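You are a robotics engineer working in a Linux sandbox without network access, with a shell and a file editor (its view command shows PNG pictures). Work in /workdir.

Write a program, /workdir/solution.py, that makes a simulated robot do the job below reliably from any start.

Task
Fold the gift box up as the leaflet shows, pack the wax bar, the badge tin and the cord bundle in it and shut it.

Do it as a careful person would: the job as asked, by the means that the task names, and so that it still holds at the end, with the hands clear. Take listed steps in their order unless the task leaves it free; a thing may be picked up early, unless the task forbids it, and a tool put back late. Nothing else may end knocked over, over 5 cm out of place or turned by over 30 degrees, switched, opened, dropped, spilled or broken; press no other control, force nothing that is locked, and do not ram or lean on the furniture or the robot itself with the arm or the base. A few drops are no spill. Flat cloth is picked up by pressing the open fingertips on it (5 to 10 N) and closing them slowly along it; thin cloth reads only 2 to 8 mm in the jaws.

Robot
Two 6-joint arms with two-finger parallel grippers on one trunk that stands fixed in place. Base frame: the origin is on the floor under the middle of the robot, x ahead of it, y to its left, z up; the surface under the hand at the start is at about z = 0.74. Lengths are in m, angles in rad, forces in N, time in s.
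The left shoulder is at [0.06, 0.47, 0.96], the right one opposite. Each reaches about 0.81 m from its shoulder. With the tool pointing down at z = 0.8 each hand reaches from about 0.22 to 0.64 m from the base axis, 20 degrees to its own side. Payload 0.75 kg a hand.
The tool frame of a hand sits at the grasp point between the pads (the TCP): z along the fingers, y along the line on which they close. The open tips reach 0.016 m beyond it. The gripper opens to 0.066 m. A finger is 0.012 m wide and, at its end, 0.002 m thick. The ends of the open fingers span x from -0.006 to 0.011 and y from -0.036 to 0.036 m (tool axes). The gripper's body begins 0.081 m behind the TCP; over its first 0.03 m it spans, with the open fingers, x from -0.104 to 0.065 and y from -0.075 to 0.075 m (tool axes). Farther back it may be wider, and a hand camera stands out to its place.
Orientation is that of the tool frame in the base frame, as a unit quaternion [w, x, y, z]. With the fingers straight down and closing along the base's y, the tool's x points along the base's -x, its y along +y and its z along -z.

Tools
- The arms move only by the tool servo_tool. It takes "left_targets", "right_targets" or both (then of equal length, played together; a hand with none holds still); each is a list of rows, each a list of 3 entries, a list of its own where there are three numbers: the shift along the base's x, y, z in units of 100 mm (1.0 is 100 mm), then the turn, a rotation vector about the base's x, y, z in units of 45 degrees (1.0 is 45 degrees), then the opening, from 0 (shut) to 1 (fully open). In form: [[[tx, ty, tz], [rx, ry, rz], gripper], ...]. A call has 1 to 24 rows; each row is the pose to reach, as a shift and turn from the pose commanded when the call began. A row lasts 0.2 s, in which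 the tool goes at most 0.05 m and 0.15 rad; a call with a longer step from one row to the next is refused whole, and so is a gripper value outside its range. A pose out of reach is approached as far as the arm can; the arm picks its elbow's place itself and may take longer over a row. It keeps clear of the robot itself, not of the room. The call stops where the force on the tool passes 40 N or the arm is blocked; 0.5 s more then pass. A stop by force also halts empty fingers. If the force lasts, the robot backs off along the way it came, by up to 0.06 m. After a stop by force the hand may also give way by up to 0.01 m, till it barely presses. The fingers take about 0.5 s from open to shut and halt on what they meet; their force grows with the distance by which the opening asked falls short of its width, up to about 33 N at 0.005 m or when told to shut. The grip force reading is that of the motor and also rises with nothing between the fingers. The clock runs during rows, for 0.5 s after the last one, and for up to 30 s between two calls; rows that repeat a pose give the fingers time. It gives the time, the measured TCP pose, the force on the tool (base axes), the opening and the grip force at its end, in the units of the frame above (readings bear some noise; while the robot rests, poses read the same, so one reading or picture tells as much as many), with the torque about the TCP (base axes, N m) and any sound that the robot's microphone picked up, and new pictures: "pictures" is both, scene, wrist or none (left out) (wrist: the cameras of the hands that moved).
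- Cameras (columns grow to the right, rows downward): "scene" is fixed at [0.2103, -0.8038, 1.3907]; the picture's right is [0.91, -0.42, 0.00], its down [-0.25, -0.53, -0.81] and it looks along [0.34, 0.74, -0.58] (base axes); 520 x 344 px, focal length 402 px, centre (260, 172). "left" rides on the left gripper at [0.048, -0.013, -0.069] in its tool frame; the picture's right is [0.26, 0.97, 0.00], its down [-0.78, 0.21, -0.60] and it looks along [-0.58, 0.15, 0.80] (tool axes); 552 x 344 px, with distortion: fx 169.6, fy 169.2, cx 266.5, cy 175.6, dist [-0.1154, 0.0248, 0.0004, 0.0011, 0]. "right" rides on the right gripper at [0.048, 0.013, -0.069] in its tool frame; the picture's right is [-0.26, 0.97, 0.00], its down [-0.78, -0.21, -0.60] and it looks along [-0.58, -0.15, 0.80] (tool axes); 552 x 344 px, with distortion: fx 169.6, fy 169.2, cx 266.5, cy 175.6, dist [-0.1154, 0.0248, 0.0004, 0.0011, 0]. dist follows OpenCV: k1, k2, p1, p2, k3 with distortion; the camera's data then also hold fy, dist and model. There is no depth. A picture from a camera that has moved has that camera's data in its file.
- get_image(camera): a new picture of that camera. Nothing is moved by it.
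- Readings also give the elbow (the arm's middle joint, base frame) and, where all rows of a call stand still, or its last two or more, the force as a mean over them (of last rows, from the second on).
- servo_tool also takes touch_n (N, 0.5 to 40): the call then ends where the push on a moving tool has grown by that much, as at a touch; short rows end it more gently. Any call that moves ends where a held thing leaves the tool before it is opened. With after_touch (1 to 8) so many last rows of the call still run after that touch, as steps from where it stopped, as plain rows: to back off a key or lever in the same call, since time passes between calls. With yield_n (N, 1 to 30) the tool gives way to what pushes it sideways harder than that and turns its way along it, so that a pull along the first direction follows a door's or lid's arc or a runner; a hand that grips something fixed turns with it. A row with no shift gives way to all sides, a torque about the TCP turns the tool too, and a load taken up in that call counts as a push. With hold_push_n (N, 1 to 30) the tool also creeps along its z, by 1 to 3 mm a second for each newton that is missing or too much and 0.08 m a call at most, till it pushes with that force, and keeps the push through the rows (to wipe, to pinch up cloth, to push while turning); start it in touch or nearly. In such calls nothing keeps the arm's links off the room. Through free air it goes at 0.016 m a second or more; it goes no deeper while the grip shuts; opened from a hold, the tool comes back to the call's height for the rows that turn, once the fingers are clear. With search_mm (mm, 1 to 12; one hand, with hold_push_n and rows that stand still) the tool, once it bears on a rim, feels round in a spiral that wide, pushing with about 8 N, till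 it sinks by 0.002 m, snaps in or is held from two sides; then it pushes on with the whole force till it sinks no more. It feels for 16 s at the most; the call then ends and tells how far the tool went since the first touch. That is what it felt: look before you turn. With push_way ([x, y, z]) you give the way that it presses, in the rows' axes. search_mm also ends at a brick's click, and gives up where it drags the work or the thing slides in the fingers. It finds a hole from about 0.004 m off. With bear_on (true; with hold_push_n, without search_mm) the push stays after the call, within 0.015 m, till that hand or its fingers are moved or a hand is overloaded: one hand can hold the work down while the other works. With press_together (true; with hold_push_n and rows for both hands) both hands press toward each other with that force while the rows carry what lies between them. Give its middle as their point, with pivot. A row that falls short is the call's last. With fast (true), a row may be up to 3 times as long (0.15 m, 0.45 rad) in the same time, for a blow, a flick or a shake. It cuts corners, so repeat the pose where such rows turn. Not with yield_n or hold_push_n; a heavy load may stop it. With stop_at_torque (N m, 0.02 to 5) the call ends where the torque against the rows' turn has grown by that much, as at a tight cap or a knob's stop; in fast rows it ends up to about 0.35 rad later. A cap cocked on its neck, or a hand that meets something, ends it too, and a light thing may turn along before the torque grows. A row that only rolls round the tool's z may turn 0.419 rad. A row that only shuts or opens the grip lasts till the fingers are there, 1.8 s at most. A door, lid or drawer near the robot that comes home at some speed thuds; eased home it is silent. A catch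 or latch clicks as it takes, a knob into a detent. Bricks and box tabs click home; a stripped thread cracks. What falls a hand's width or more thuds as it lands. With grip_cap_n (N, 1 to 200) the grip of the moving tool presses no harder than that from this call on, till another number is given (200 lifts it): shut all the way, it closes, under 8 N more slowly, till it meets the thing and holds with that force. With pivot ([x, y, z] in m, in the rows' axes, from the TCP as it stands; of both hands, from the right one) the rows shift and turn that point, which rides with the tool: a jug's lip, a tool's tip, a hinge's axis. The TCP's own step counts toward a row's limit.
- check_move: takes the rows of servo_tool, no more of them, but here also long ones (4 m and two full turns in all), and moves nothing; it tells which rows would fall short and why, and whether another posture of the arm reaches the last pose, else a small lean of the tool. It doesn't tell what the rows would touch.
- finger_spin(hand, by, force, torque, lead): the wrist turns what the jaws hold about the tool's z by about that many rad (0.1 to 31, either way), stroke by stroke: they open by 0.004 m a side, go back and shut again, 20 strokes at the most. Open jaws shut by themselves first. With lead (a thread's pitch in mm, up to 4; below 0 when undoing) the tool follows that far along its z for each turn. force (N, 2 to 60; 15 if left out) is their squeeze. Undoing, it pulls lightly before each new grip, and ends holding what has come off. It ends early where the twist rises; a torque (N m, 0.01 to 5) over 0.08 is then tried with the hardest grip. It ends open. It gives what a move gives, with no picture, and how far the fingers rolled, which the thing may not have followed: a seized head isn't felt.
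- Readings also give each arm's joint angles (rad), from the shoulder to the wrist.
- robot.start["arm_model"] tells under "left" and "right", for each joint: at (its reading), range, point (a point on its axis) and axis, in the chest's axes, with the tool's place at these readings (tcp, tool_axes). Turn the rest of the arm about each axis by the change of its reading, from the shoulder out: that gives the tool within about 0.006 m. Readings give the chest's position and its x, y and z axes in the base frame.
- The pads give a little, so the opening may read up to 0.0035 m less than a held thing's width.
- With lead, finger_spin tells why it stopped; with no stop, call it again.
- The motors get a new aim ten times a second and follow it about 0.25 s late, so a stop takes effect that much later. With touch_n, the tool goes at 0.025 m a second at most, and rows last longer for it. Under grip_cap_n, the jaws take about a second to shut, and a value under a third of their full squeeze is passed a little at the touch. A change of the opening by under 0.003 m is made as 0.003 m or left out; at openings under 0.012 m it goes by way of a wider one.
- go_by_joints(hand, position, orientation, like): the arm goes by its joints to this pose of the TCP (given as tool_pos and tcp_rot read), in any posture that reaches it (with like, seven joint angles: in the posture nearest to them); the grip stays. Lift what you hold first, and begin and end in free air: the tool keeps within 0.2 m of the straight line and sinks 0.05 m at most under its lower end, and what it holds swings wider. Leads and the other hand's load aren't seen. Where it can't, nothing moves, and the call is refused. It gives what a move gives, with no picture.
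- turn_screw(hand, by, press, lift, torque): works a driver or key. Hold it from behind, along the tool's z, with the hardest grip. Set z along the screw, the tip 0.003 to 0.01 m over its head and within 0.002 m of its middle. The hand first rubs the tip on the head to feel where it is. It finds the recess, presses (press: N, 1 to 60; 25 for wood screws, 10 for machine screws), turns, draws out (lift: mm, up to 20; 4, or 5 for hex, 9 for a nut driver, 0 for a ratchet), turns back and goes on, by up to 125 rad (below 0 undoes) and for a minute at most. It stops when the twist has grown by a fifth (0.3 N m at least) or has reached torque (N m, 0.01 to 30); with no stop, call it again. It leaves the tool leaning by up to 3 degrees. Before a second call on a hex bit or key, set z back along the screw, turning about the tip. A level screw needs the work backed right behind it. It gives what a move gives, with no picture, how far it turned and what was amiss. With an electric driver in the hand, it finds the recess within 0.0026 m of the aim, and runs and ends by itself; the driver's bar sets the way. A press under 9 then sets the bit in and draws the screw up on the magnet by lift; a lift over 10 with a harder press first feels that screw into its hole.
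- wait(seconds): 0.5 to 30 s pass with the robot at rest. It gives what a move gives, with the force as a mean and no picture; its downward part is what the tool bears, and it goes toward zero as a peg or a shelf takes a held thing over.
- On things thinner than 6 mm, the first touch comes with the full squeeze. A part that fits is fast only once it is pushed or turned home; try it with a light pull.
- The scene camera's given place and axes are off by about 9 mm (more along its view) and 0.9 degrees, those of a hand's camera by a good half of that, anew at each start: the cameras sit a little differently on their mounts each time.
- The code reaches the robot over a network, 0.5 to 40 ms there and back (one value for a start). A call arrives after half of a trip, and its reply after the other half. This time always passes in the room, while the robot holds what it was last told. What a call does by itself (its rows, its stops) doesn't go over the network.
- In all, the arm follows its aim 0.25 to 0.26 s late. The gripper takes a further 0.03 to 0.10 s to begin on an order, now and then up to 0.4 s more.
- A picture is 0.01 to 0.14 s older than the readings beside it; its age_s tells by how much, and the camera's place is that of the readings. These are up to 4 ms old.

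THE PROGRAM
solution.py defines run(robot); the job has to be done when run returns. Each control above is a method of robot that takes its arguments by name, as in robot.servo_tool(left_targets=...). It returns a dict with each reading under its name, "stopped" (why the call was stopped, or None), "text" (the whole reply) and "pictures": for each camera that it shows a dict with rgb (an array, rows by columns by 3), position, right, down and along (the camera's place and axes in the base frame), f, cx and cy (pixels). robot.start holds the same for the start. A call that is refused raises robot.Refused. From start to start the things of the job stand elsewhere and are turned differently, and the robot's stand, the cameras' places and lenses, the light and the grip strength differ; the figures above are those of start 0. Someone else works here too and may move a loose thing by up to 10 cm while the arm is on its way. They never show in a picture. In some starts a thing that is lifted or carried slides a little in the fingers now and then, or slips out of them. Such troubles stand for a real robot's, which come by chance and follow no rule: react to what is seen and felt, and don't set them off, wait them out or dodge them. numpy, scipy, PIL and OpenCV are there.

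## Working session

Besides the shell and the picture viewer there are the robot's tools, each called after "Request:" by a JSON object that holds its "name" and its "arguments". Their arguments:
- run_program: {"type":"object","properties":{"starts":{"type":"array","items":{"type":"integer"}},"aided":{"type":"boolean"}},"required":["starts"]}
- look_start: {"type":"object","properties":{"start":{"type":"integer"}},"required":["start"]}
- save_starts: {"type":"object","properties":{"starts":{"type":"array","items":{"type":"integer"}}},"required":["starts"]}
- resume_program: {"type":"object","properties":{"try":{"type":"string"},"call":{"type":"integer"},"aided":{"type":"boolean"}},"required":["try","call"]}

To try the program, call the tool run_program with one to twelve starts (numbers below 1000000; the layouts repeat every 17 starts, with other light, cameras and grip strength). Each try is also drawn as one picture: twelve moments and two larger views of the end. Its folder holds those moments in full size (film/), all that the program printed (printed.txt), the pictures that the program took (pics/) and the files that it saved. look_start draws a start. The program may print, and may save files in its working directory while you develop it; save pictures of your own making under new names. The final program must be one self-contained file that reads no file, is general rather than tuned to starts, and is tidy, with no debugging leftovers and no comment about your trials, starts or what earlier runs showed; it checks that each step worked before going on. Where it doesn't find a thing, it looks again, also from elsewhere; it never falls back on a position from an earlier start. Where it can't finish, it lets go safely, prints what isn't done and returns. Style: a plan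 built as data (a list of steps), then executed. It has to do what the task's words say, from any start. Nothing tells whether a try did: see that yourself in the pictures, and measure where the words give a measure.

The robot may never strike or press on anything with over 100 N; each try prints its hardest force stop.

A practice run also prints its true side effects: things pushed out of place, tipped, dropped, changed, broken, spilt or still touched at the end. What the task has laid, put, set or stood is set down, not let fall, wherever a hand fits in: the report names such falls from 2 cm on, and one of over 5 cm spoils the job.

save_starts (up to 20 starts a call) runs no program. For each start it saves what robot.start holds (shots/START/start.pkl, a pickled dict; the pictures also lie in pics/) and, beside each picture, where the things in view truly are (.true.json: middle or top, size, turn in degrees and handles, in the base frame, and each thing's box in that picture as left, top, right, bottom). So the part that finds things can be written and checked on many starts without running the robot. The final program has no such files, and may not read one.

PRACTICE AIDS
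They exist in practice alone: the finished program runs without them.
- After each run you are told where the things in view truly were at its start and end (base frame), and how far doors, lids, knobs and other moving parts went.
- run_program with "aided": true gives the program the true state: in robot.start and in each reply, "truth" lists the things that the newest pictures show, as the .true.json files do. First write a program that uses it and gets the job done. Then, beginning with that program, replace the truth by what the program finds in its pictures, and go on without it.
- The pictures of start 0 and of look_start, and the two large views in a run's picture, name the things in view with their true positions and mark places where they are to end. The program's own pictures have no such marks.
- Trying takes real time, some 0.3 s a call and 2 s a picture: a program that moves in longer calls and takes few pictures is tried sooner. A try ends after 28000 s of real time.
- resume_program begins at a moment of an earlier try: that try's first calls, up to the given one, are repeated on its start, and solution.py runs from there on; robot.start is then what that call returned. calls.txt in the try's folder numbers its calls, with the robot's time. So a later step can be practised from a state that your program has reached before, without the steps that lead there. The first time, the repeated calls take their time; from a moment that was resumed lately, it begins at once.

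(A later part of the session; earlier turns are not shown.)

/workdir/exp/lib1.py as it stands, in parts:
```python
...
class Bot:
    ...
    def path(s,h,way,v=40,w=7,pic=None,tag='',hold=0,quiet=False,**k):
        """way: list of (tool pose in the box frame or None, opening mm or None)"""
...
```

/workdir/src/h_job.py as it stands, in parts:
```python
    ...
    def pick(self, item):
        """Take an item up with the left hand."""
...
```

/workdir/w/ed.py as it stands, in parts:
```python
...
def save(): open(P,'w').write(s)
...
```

View /workdir/runs/060_start1703/film.png

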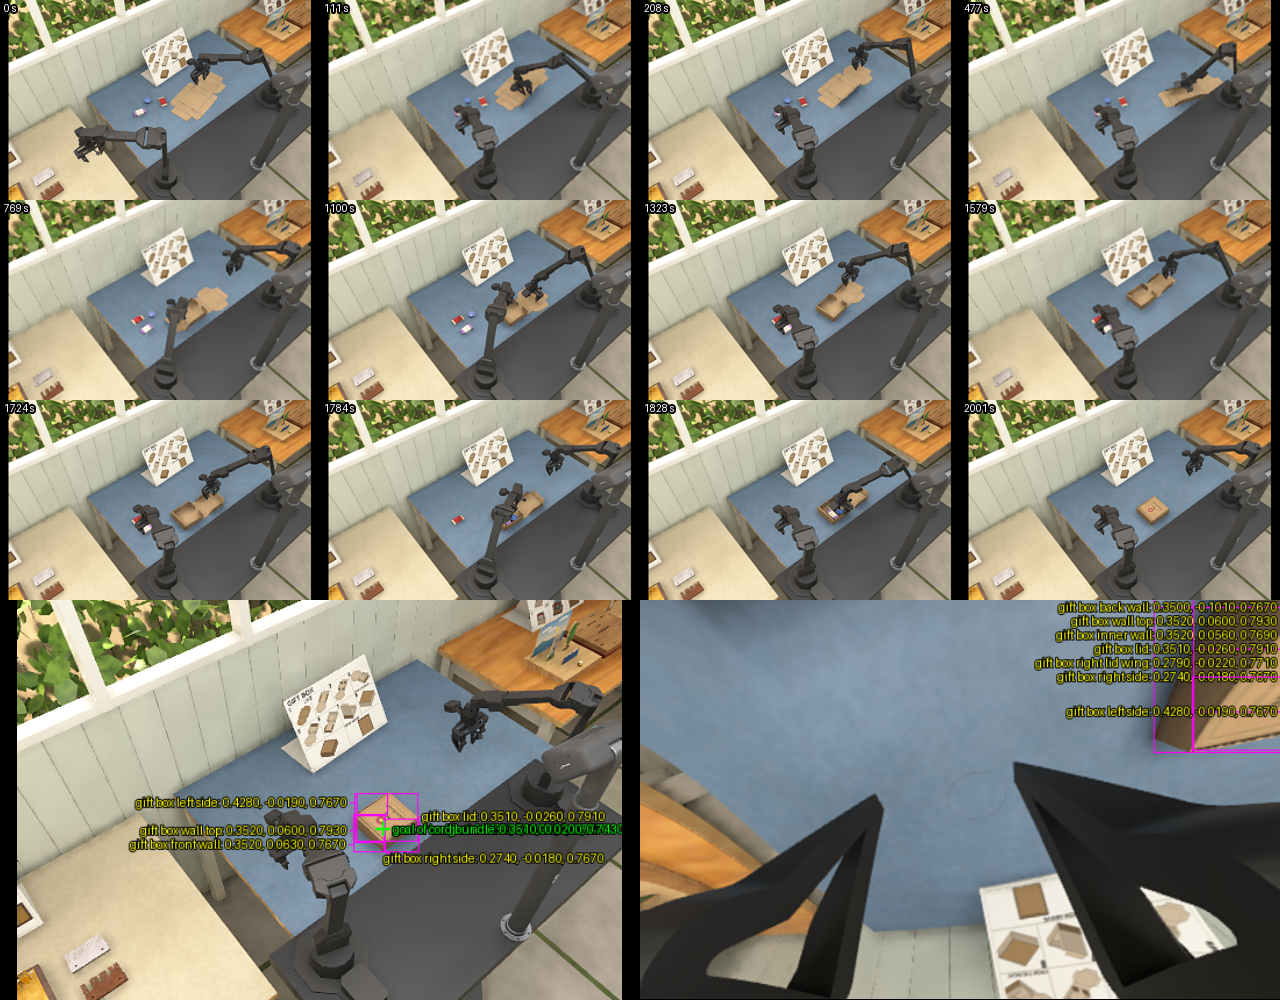

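```bash
cd /workdir; cmp solution.py old/solution_060.py && echo same; ls -d runs/060_*; for d in runs/060_start*; do echo $d; ls $d/pics | grep png | tail -14 | tr '\n' ' '; echo; ls $d/film | tr '\n' ' '; echo; done
```

```text
same
runs/060_start1700
runs/060_start1702
runs/060_start1703
runs/060_start1707
runs/060_start1708
runs/060_start1709
runs/060_start1710
runs/060_start1711
runs/060_start1713
runs/060_start1715
runs/060_start1700
800_left.png 800_scene.png 804_right.png 809_right.png 809_scene.png 813_left.png 818_right.png 825_right.png 825_scene.png 839_left.png 839_scene.png 842_right.png 858_left.png 858_scene.png 
00_0s.png 01_61s.png 02_203s.png 03_373s.png 04_633s.png 05_834s.png 06_1124s.png 07_1462s.png 08_1523s.png 09_1563s.png 10_1649s.png 11_1780s.png 
runs/060_start1702
796_left.png 796_scene.png 800_right.png 806_right.png 806_scene.png 810_left.png 814_right.png 821_right.png 821_scene.png 835_left.png 835_scene.png 838_right.png 857_left.png 857_scene.png 
00_0s.png 01_73s.png 02_203s.png 03_385s.png 04_675s.png 05_849s.png 06_1146s.png 07_1471s.png 08_1555s.png 09_1595s.png 10_1678s.png 11_1811s.png 
runs/060_start1703
933_left.png 933_scene.png 937_right.png 942_right.png 942_scene.png 946_left.png 952_right.png 959_right.png 959_scene.png 973_left.png 973_scene.png 976_right.png 992_left.png 992_scene.png 
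00_0s.png 01_111s.png 02_208s.png 03_477s.png 04_769s.png 05_1100s.png 06_1323s.png 07_1579s.png 08_1724s.png 09_1784s.png 10_1828s.png 11_2001s.png 
runs/060_start1707
799_left.png 799_scene.png 803_right.png 809_right.png 809_scene.png 813_left.png 818_right.png 825_right.png 825_scene.png 839_left.png 839_scene.png 842_right.png 861_left.png 861_scene.png 
00_0s.png 01_111s.png 02_274s.png 03_543s.png 04_782s.png 05_984s.png 06_1245s.png 07_1525s.png 08_1596s.png 09_1628s.png 10_1683s.png 11_1855s.png 
runs/060_start1708
860_left.png 860_scene.png 864_right.png 870_right.png 870_scene.png 874_left.png 878_right.png 885_right.png 885_scene.png 899_left.png 899_scene.png 902_right.png 918_left.png 918_scene.png 
00_0s.png 01_103s.png 02_260s.png 03_512s.png 04_776s.png 05_1086s.png 06_1300s.png 07_1596s.png 08_1641s.png 09_1688s.png 10_1741s.png 11_1911s.png 
runs/060_start1709
815_right.png 815_scene.png 817_right.png 822_right.png 822_scene.png 826_left.png 831_right.png 838_right.png 838_scene.png 852_left.png 852_scene.png 855_right.png 871_left.png 871_scene.png 
00_0s.png 01_95s.png 02_205s.png 03_464s.png 04_695s.png 05_969s.png 06_1247s.png 07_1539s.png 08_1585s.png 09_1635s.png 10_1676s.png 11_1851s.png 
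runs/060_start1710
767_left.png 767_scene.png 771_right.png 776_right.png 776_scene.png 780_left.png 784_right.png 791_right.png 791_scene.png 805_left.png 805_scene.png 808_right.png 824_left.png 824_scene.png 
00_0s.png 01_89s.png 02_201s.png 03_396s.png 04_687s.png 05_821s.png 06_1068s.png 07_1378s.png 08_1515s.png 09_1559s.png 10_1628s.png 11_1758s.png 
runs/060_start1711
754_left.png 754_scene.png 758_right.png 763_right.png 763_scene.png 767_left.png 772_right.png 779_right.png 779_scene.png 793_left.png 793_scene.png 796_right.png 812_left.png 812_scene.png 
00_0s.png 01_85s.png 02_234s.png 03_457s.png 04_702s.png 05_834s.png 06_1092s.png 07_1423s.png 08_1478s.png 09_1523s.png 10_1608s.png 11_1736s.png 
runs/060_start1713
873_left.png 873_scene.png 877_right.png 882_right.png 882_scene.png 886_left.png 890_right.png 897_right.png 897_scene.png 911_left.png 911_scene.png 914_right.png 930_left.png 930_scene.png 
00_0s.png 01_98s.png 02_262s.png 03_447s.png 04_694s.png 05_954s.png 06_1278s.png 07_1561s.png 08_1608s.png 09_1652s.png 10_1704s.png 11_1874s.png 
runs/060_start1715
763_left.png 763_scene.png 767_right.png 772_right.png 772_scene.png 776_left.png 780_right.png 787_right.png 787_scene.png 801_left.png 801_scene.png 804_right.png 820_left.png 820_scene.png 
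00_0s.png 01_89s.png 02_201s.png 03_399s.png 04_713s.png 05_841s.png 06_1087s.png 07_1406s.png 08_1523s.png 09_1568s.png 10_1638s.png 11_1768s.png 
```

```bash
cd /workdir; cat > /tmp/mont.py <<'E'
import glob, os
from PIL import Image, ImageDraw
ds=sorted(glob.glob('runs/060_start*'))
def sheet(pick,name):
    W,H=552,344
    im=Image.new('RGB',(W*3,H*4),'white')
    for i,d in enumerate(ds):
        p=pick(d)
        t=Image.open(p).convert('RGB'); t.thumbnail((W,H))
        ImageDraw.Draw(t).text((4,4),d[-4:]+' '+os.path.basename(p),fill='red')
        im.paste(t,((i%3)*W,(i//3)*H))
    im.save(name)
def pics(d): return sorted(glob.glob(d+'/pics/*.png'),key=lambda p:(int(os.path.basename(p).split('_')[0]),p))
sheet(lambda d: pics(d)[-9],'/tmp/m_inside.png')
sheet(lambda d: sorted(glob.glob(d+'/film/11_*'))[0],'/tmp/m_end.png')
sheet(lambda d: sorted(glob.glob(d+'/film/10_*'))[0],'/tmp/m_10.png')
E
python3 /tmp/mont.py
```

```text
(no output)
```

View /tmp/m_inside.png

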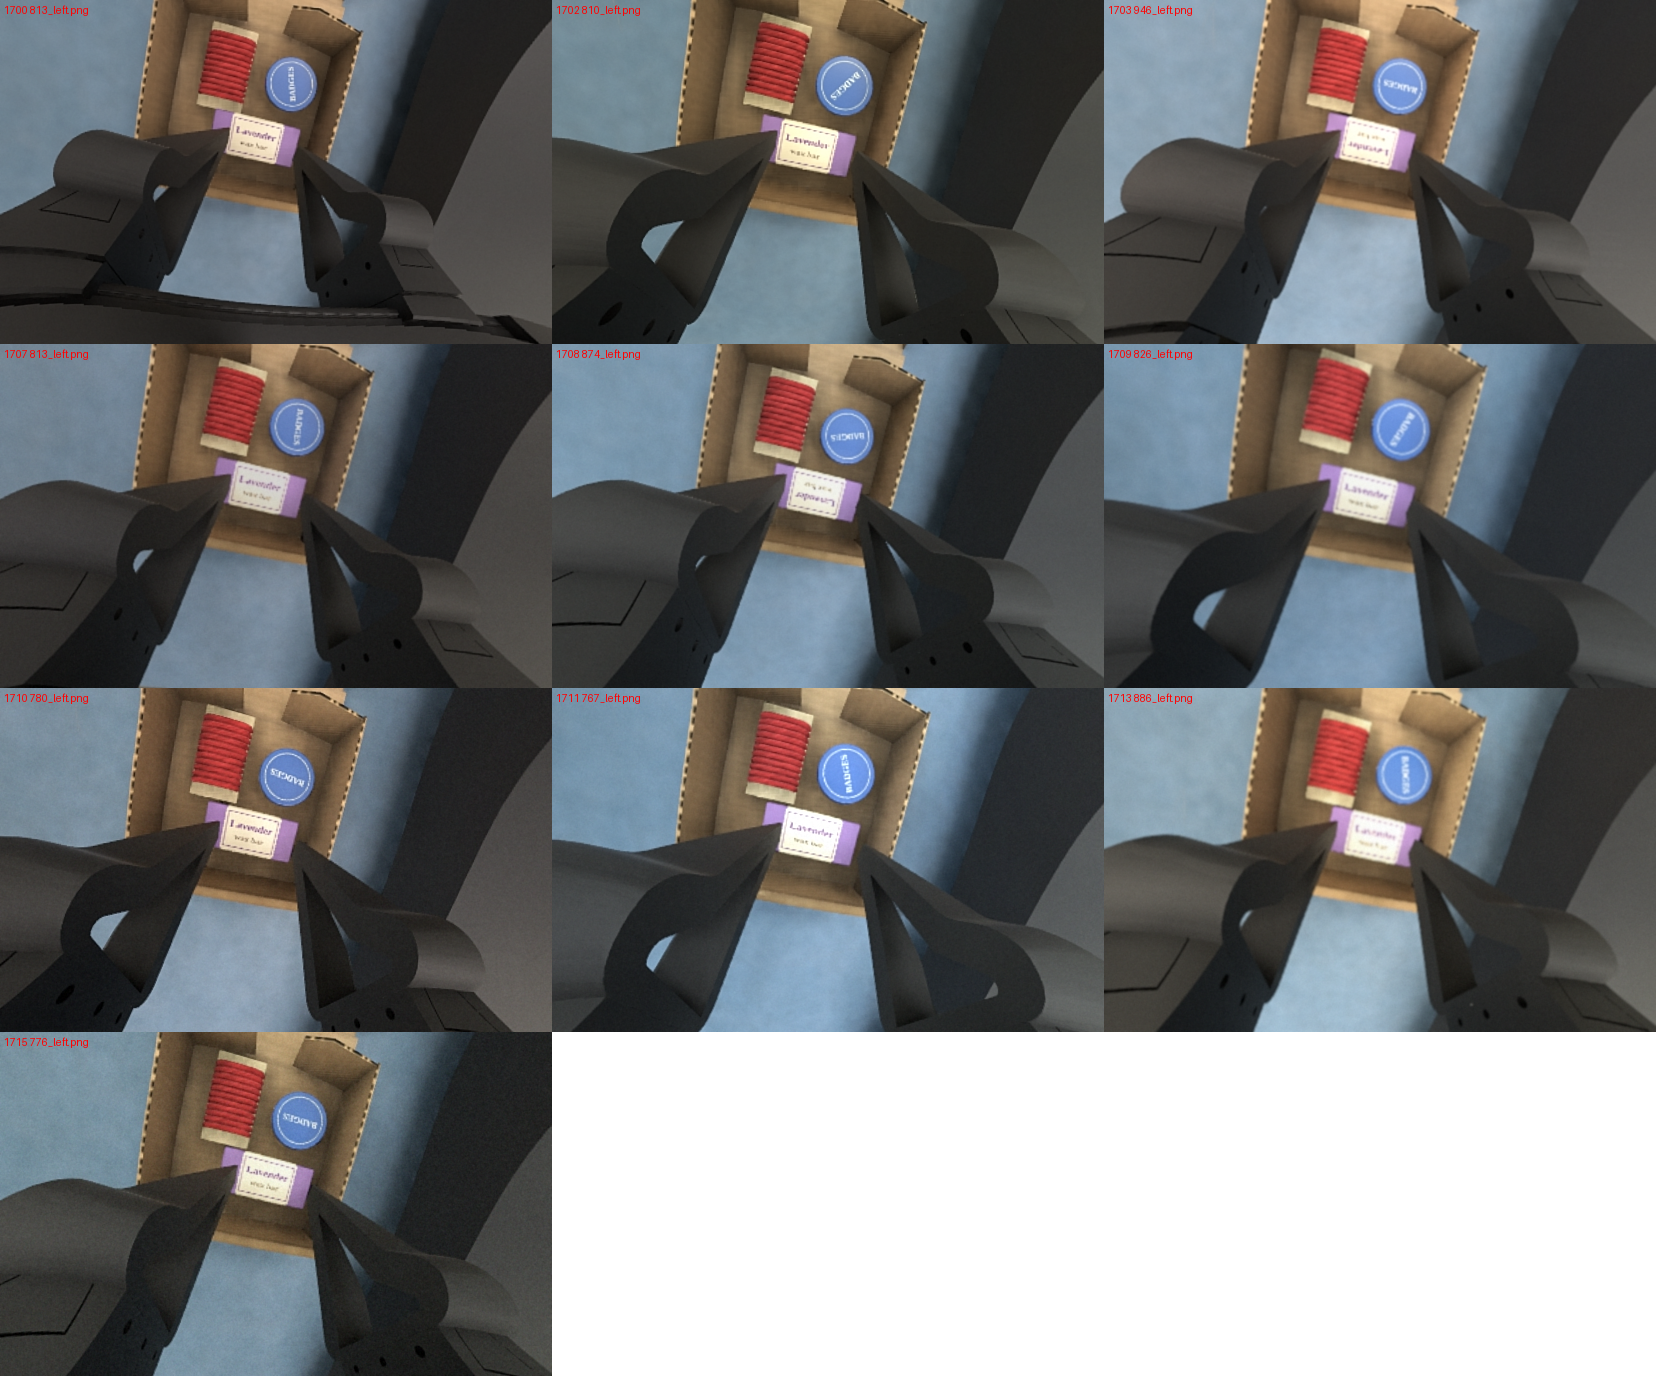

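View /tmp/m_end.png

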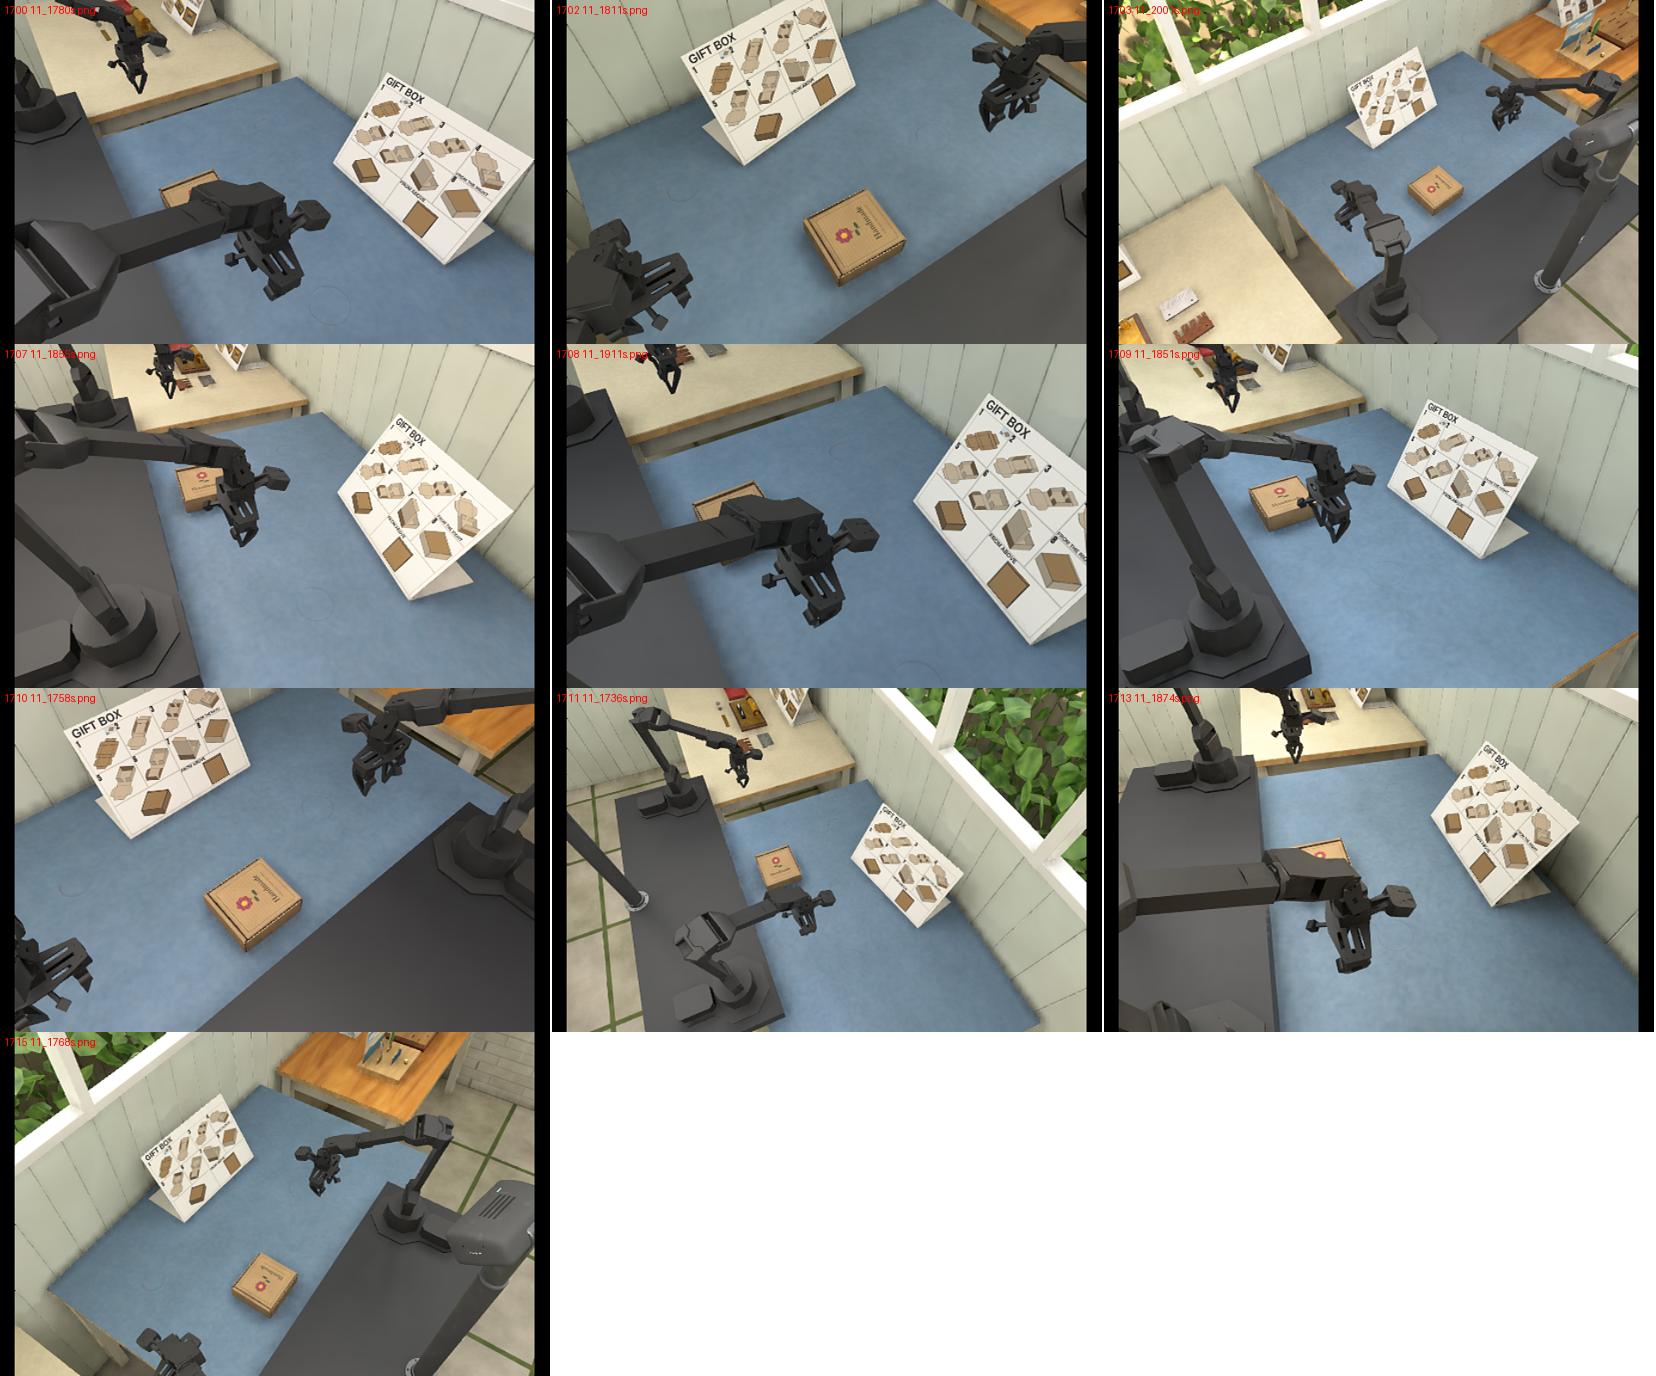

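```bash
cd /workdir; for d in runs/060_start*; do echo "== $d"; cat $d/printed.txt | cut -c1-200; done | head -220
```

```text
== runs/060_start1700
Done: find the box
Done: find the things to pack
Done: stand the sides up
Done: move the things aside
Done: turn the back ears in
Done: lift the edge of the inner wall
Done: turn the front ears in
Done: stand the front wall up
Done: roll the inner wall over till its tabs click
Done: stand the wings of the lid up
Done: stand the flap of the lid up
Done: bring the box to the things
Done: pack the wax bar
Done: pack the badge tin
Done: pack the cord bundle
Done: shut the lid
The box is folded, packed and shut.
== runs/060_start1702
Done: find the box
Done: find the things to pack
Done: stand the sides up
Done: move the things aside
Done: turn the back ears in
Done: lift the edge of the inner wall
Done: turn the front ears in
Done: stand the front wall up
Done: roll the inner wall over till its tabs click
Done: stand the wings of the lid up
Done: stand the flap of the lid up
Done: bring the box to the things
Done: pack the wax bar
Done: pack the badge tin
Done: pack the cord bundle
Done: shut the lid
The box is folded, packed and shut.
== runs/060_start1703
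Done: find the box
Done: find the things to pack
Trouble in "stand the sides up": the right arm halted: stopped in row 9 (right hand): the force on the tool passed its limit at 41 N (the readings are from after the stop); the commanded pose is now t
Done: stand the sides up
Done: move the things aside
Done: turn the back ears in
Done: lift the edge of the inner wall
Done: turn the front ears in
Done: stand the front wall up
Done: roll the inner wall over till its tabs click
Trouble in "stand the wings of the lid up": the right arm halted: stopped in row 8 (right hand): the force on the tool passed its limit at 41 N (the readings are from after the stop); the commanded po
Done: stand the wings of the lid up
Done: stand the flap of the lid up
Done: bring the box to the things
Done: pack the wax bar
Done: pack the badge tin
Done: pack the cord bundle
Done: shut the lid
The box is folded, packed and shut.
== runs/060_start1707
Done: find the box
Done: find the things to pack
Done: stand the sides up
Done: move the things aside
Done: turn the back ears in
Done: lift the edge of the inner wall
Done: turn the front ears in
Done: stand the front wall up
Done: roll the inner wall over till its tabs click
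Done: stand the wings of the lid up
Done: stand the flap of the lid up
Done: bring the box to the things
Done: pack the wax bar
Done: pack the badge tin
Done: pack the cord bundle
Done: shut the lid
The box is folded, packed and shut.
== runs/060_start1708
Done: find the box
Done: find the things to pack
Done: stand the sides up
Done: move the things aside
Done: turn the back ears in
Done: lift the edge of the inner wall
Done: turn the front ears in
Done: stand the front wall up
Done: roll the inner wall over till its tabs click
Trouble in "stand the wings of the lid up": the right arm halted: stopped in row 10 (right hand): the force on the tool passed its limit at 43 N (the readings are from after the stop); the commanded p
Done: stand the wings of the lid up
Done: stand the flap of the lid up
Done: bring the box to the things
Done: pack the wax bar
Done: pack the badge tin
Done: pack the cord bundle
Done: shut the lid
The box is folded, packed and shut.
== runs/060_start1709
Done: find the box
Done: find the things to pack
Done: stand the sides up
Done: move the things aside
Done: turn the back ears in
Done: lift the edge of the inner wall
Done: turn the front ears in
Done: stand the front wall up
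Done: roll the inner wall over till its tabs click
Done: stand the wings of the lid up
Done: stand the flap of the lid up
Done: bring the box to the things
Done: pack the wax bar
Done: pack the badge tin
Done: pack the cord bundle
Done: shut the lid
The box is folded, packed and shut.
== runs/060_start1710
Done: find the box
Done: find the things to pack
Done: stand the sides up
Done: move the things aside
Done: turn the back ears in
Done: lift the edge of the inner wall
Done: turn the front ears in
Done: stand the front wall up
Done: roll the inner wall over till its tabs click
Done: stand the wings of the lid up
Done: stand the flap of the lid up
Done: bring the box to the things
Done: pack the wax bar
Done: pack the badge tin
Done: pack the cord bundle
Done: shut the lid
The box is folded, packed and shut.
== runs/060_start1711
Done: find the box
Done: find the things to pack
Done: stand the sides up
Done: move the things aside
Done: turn the back ears in
Done: lift the edge of the inner wall
Done: turn the front ears in
Done: stand the front wall up
Done: roll the inner wall over till its tabs click
Done: stand the wings of the lid up
Done: stand the flap of the lid up
Done: bring the box to the things
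Done: pack the wax bar
Done: pack the badge tin
Done: pack the cord bundle
Done: shut the lid
The box is folded, packed and shut.
== runs/060_start1713
Done: find the box
Done: find the things to pack
Trouble in "stand the sides up": the right arm halted: stopped in row 1 (right hand): the force on the tool passed its limit at 40 N (the readings are from after the stop); the commanded pose is now t
Done: stand the sides up
Done: move the things aside
Done: turn the back ears in
Done: lift the edge of the inner wall
Done: turn the front ears in
Done: stand the front wall up
Done: roll the inner wall over till its tabs click
Done: stand the wings of the lid up
Done: stand the flap of the lid up
Done: bring the box to the things
Done: pack the wax bar
Done: pack the badge tin
Done: pack the cord bundle
Done: shut the lid
The box is folded, packed and shut.
== runs/060_start1715
Done: find the box
Done: find the things to pack
Done: stand the sides up
Done: move the things aside
Done: turn the back ears in
Done: lift the edge of the inner wall
Done: turn the front ears in
Done: stand the front wall up
Done: roll the inner wall over till its tabs click
Done: stand the wings of the lid up
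Done: stand the flap of the lid up
Done: bring the box to the things
Done: pack the wax bar
Done: pack the badge tin
Done: pack the cord bundle
Done: shut the lid
The box is folded, packed and shut.
```

```bash
cd /workdir; python3 -m py_compile solution.py && echo compiles; grep -n -i -E "truth|open\(|pickle|imwrite|imread|\.save\(|debug|devkit|TODO|start [0-9]|run [0-9]|earlier run|trial" solution.py | head -30; grep -n -E "^(import|from) " solution.py; sed -n 1,25p solution.py; tail -75 solution.py
```

```text
compiles
6:import re
7:from collections import namedtuple
8:from contextlib import suppress
10:import cv2
11:import numpy as np
12:from scipy.linalg import block_diag
13:from scipy.ndimage import map_coordinates
14:from scipy.spatial.transform import Rotation
"""Fold the gift box up as its leaflet shows, pack the wax bar, the badge tin and the cord bundle, and shut it.

A model of the card blank is fitted to the pictures, which gives the box's place, the angles of its creases and the
errors of the arms' readings. The job is the list PLAN at the end; each step checks its result by sight, feel or sound.
"""
import re
from collections import namedtuple
from contextlib import suppress

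import cv2
import numpy as np
from scipy.linalg import block_diag
from scipy.ndimage import map_coordinates
from scipy.spatial.transform import Rotation

# ---------------------------------------------------------------- geometry
# Lengths are in mm and angles in degrees; poses are 4 x 4 matrices.

TABLE_Z, TABLE_MIDDLE, TABLE_HALF = 740.0, (480, -230), (370, 640)
X, Y, Z = np.eye(3)
NOUGHT = np.zeros(3)


def vec(*values):
    return np.array(values, float)
            self.left.wait(10)
            self.recognise(self.left)
        raise Trouble('the lid does not stay shut')

    # ------------------------------------------------------------ when a step goes wrong

    def let_go(self, arm):
        """Set down what a hand carries, ease its push and its grip, and lift it clear."""
        arm.wait(0.5)
        arm.give_up_aim()
        if arm is self.left and self.held:
            self.held = None
            arm.follow(Stop(raised(arm.aim, min(TABLE_Z + 7 - tip_of(arm.aim)[2], 0)), 0), speed=8)
        arm.follow(Stop(opening=np.clip(arm.opening + 10, 24, OPEN)), Stop(), Stop(), grip_cap_n=200)
        height = tip_of(arm.aim)[2] - TABLE_Z
        if height < 160:
            clear = raised(arm.aim, max(75 - height, 15))
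            arm.follow(Stop(clear), Stop(pose(p=60 * unit(shoulder_of(arm.side) - tip_of(clear))) @ clear), speed=12)

    def retire(self):
        """Take both hands away."""
        for action in (self.let_go, self.park, self.park):
            for arm in self.arms.values():
                with suppress(Trouble, self.robot.Refused):
                    action(arm)

    def carry_out(self, step):
        """Do a step; where it goes wrong, let go, look again and try once more."""
        self.shapes = [{}]
        for attempt in range(5):
            try:
                if attempt and self.near:
                    self.right.travel(grip_pose((*np.clip(self.box[:2, 3], (330, -450), (430, -120)), TABLE_Z + 230), Y), OPEN, 230)
                    self.recognise(self.right)
                step.action(self, *step.arguments)
                return True
            except (Trouble, self.robot.Refused, np.linalg.LinAlgError) as trouble:
                print(f'Trouble in "{step.what}": {trouble}')
                self.retire()
        return False


# ---------------------------------------------------------------- the plan

Step = namedtuple('Step', 'what action arguments', defaults=((),))

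PLAN = [
    Step('find the box', Job.find_box),
    Step('find the things to pack', Job.find_items),
    Step('stand the sides up', Job.fold_sides),
    Step('move the things aside', Job.clear_away),
    Step('turn the back ears in', Job.tuck_ears, ('back', 143)),
    Step('lift the edge of the inner wall', Job.start_front),
    Step('turn the front ears in', Job.tuck_ears, ('front', 155)),
    Step('stand the front wall up', Job.raise_front),
    Step('roll the inner wall over till its tabs click', Job.latch_front),
    Step('stand the wings of the lid up', Job.fold_wings),
    Step('stand the flap of the lid up', Job.fold, ('flap', 55, 120, (180,))),
    Step('bring the box to the things', Job.bring_box, (PACKING,)),
    Step('pack the wax bar', Job.pack, (BAR,)),
    Step('pack the badge tin', Job.pack, (TIN,)),
    Step('pack the cord bundle', Job.pack, (CORD,)),
    Step('shut the lid', Job.shut),
]


def run(robot):
    job = Job(robot)
    for i, step in enumerate(PLAN):
        if not job.carry_out(step):
            print('Not done: ' + '; '.join(step.what for step in PLAN[i:]))
            return
        print(f'Done: {step.what}')
    job.retire()
    print('The box is folded, packed and shut.')
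```

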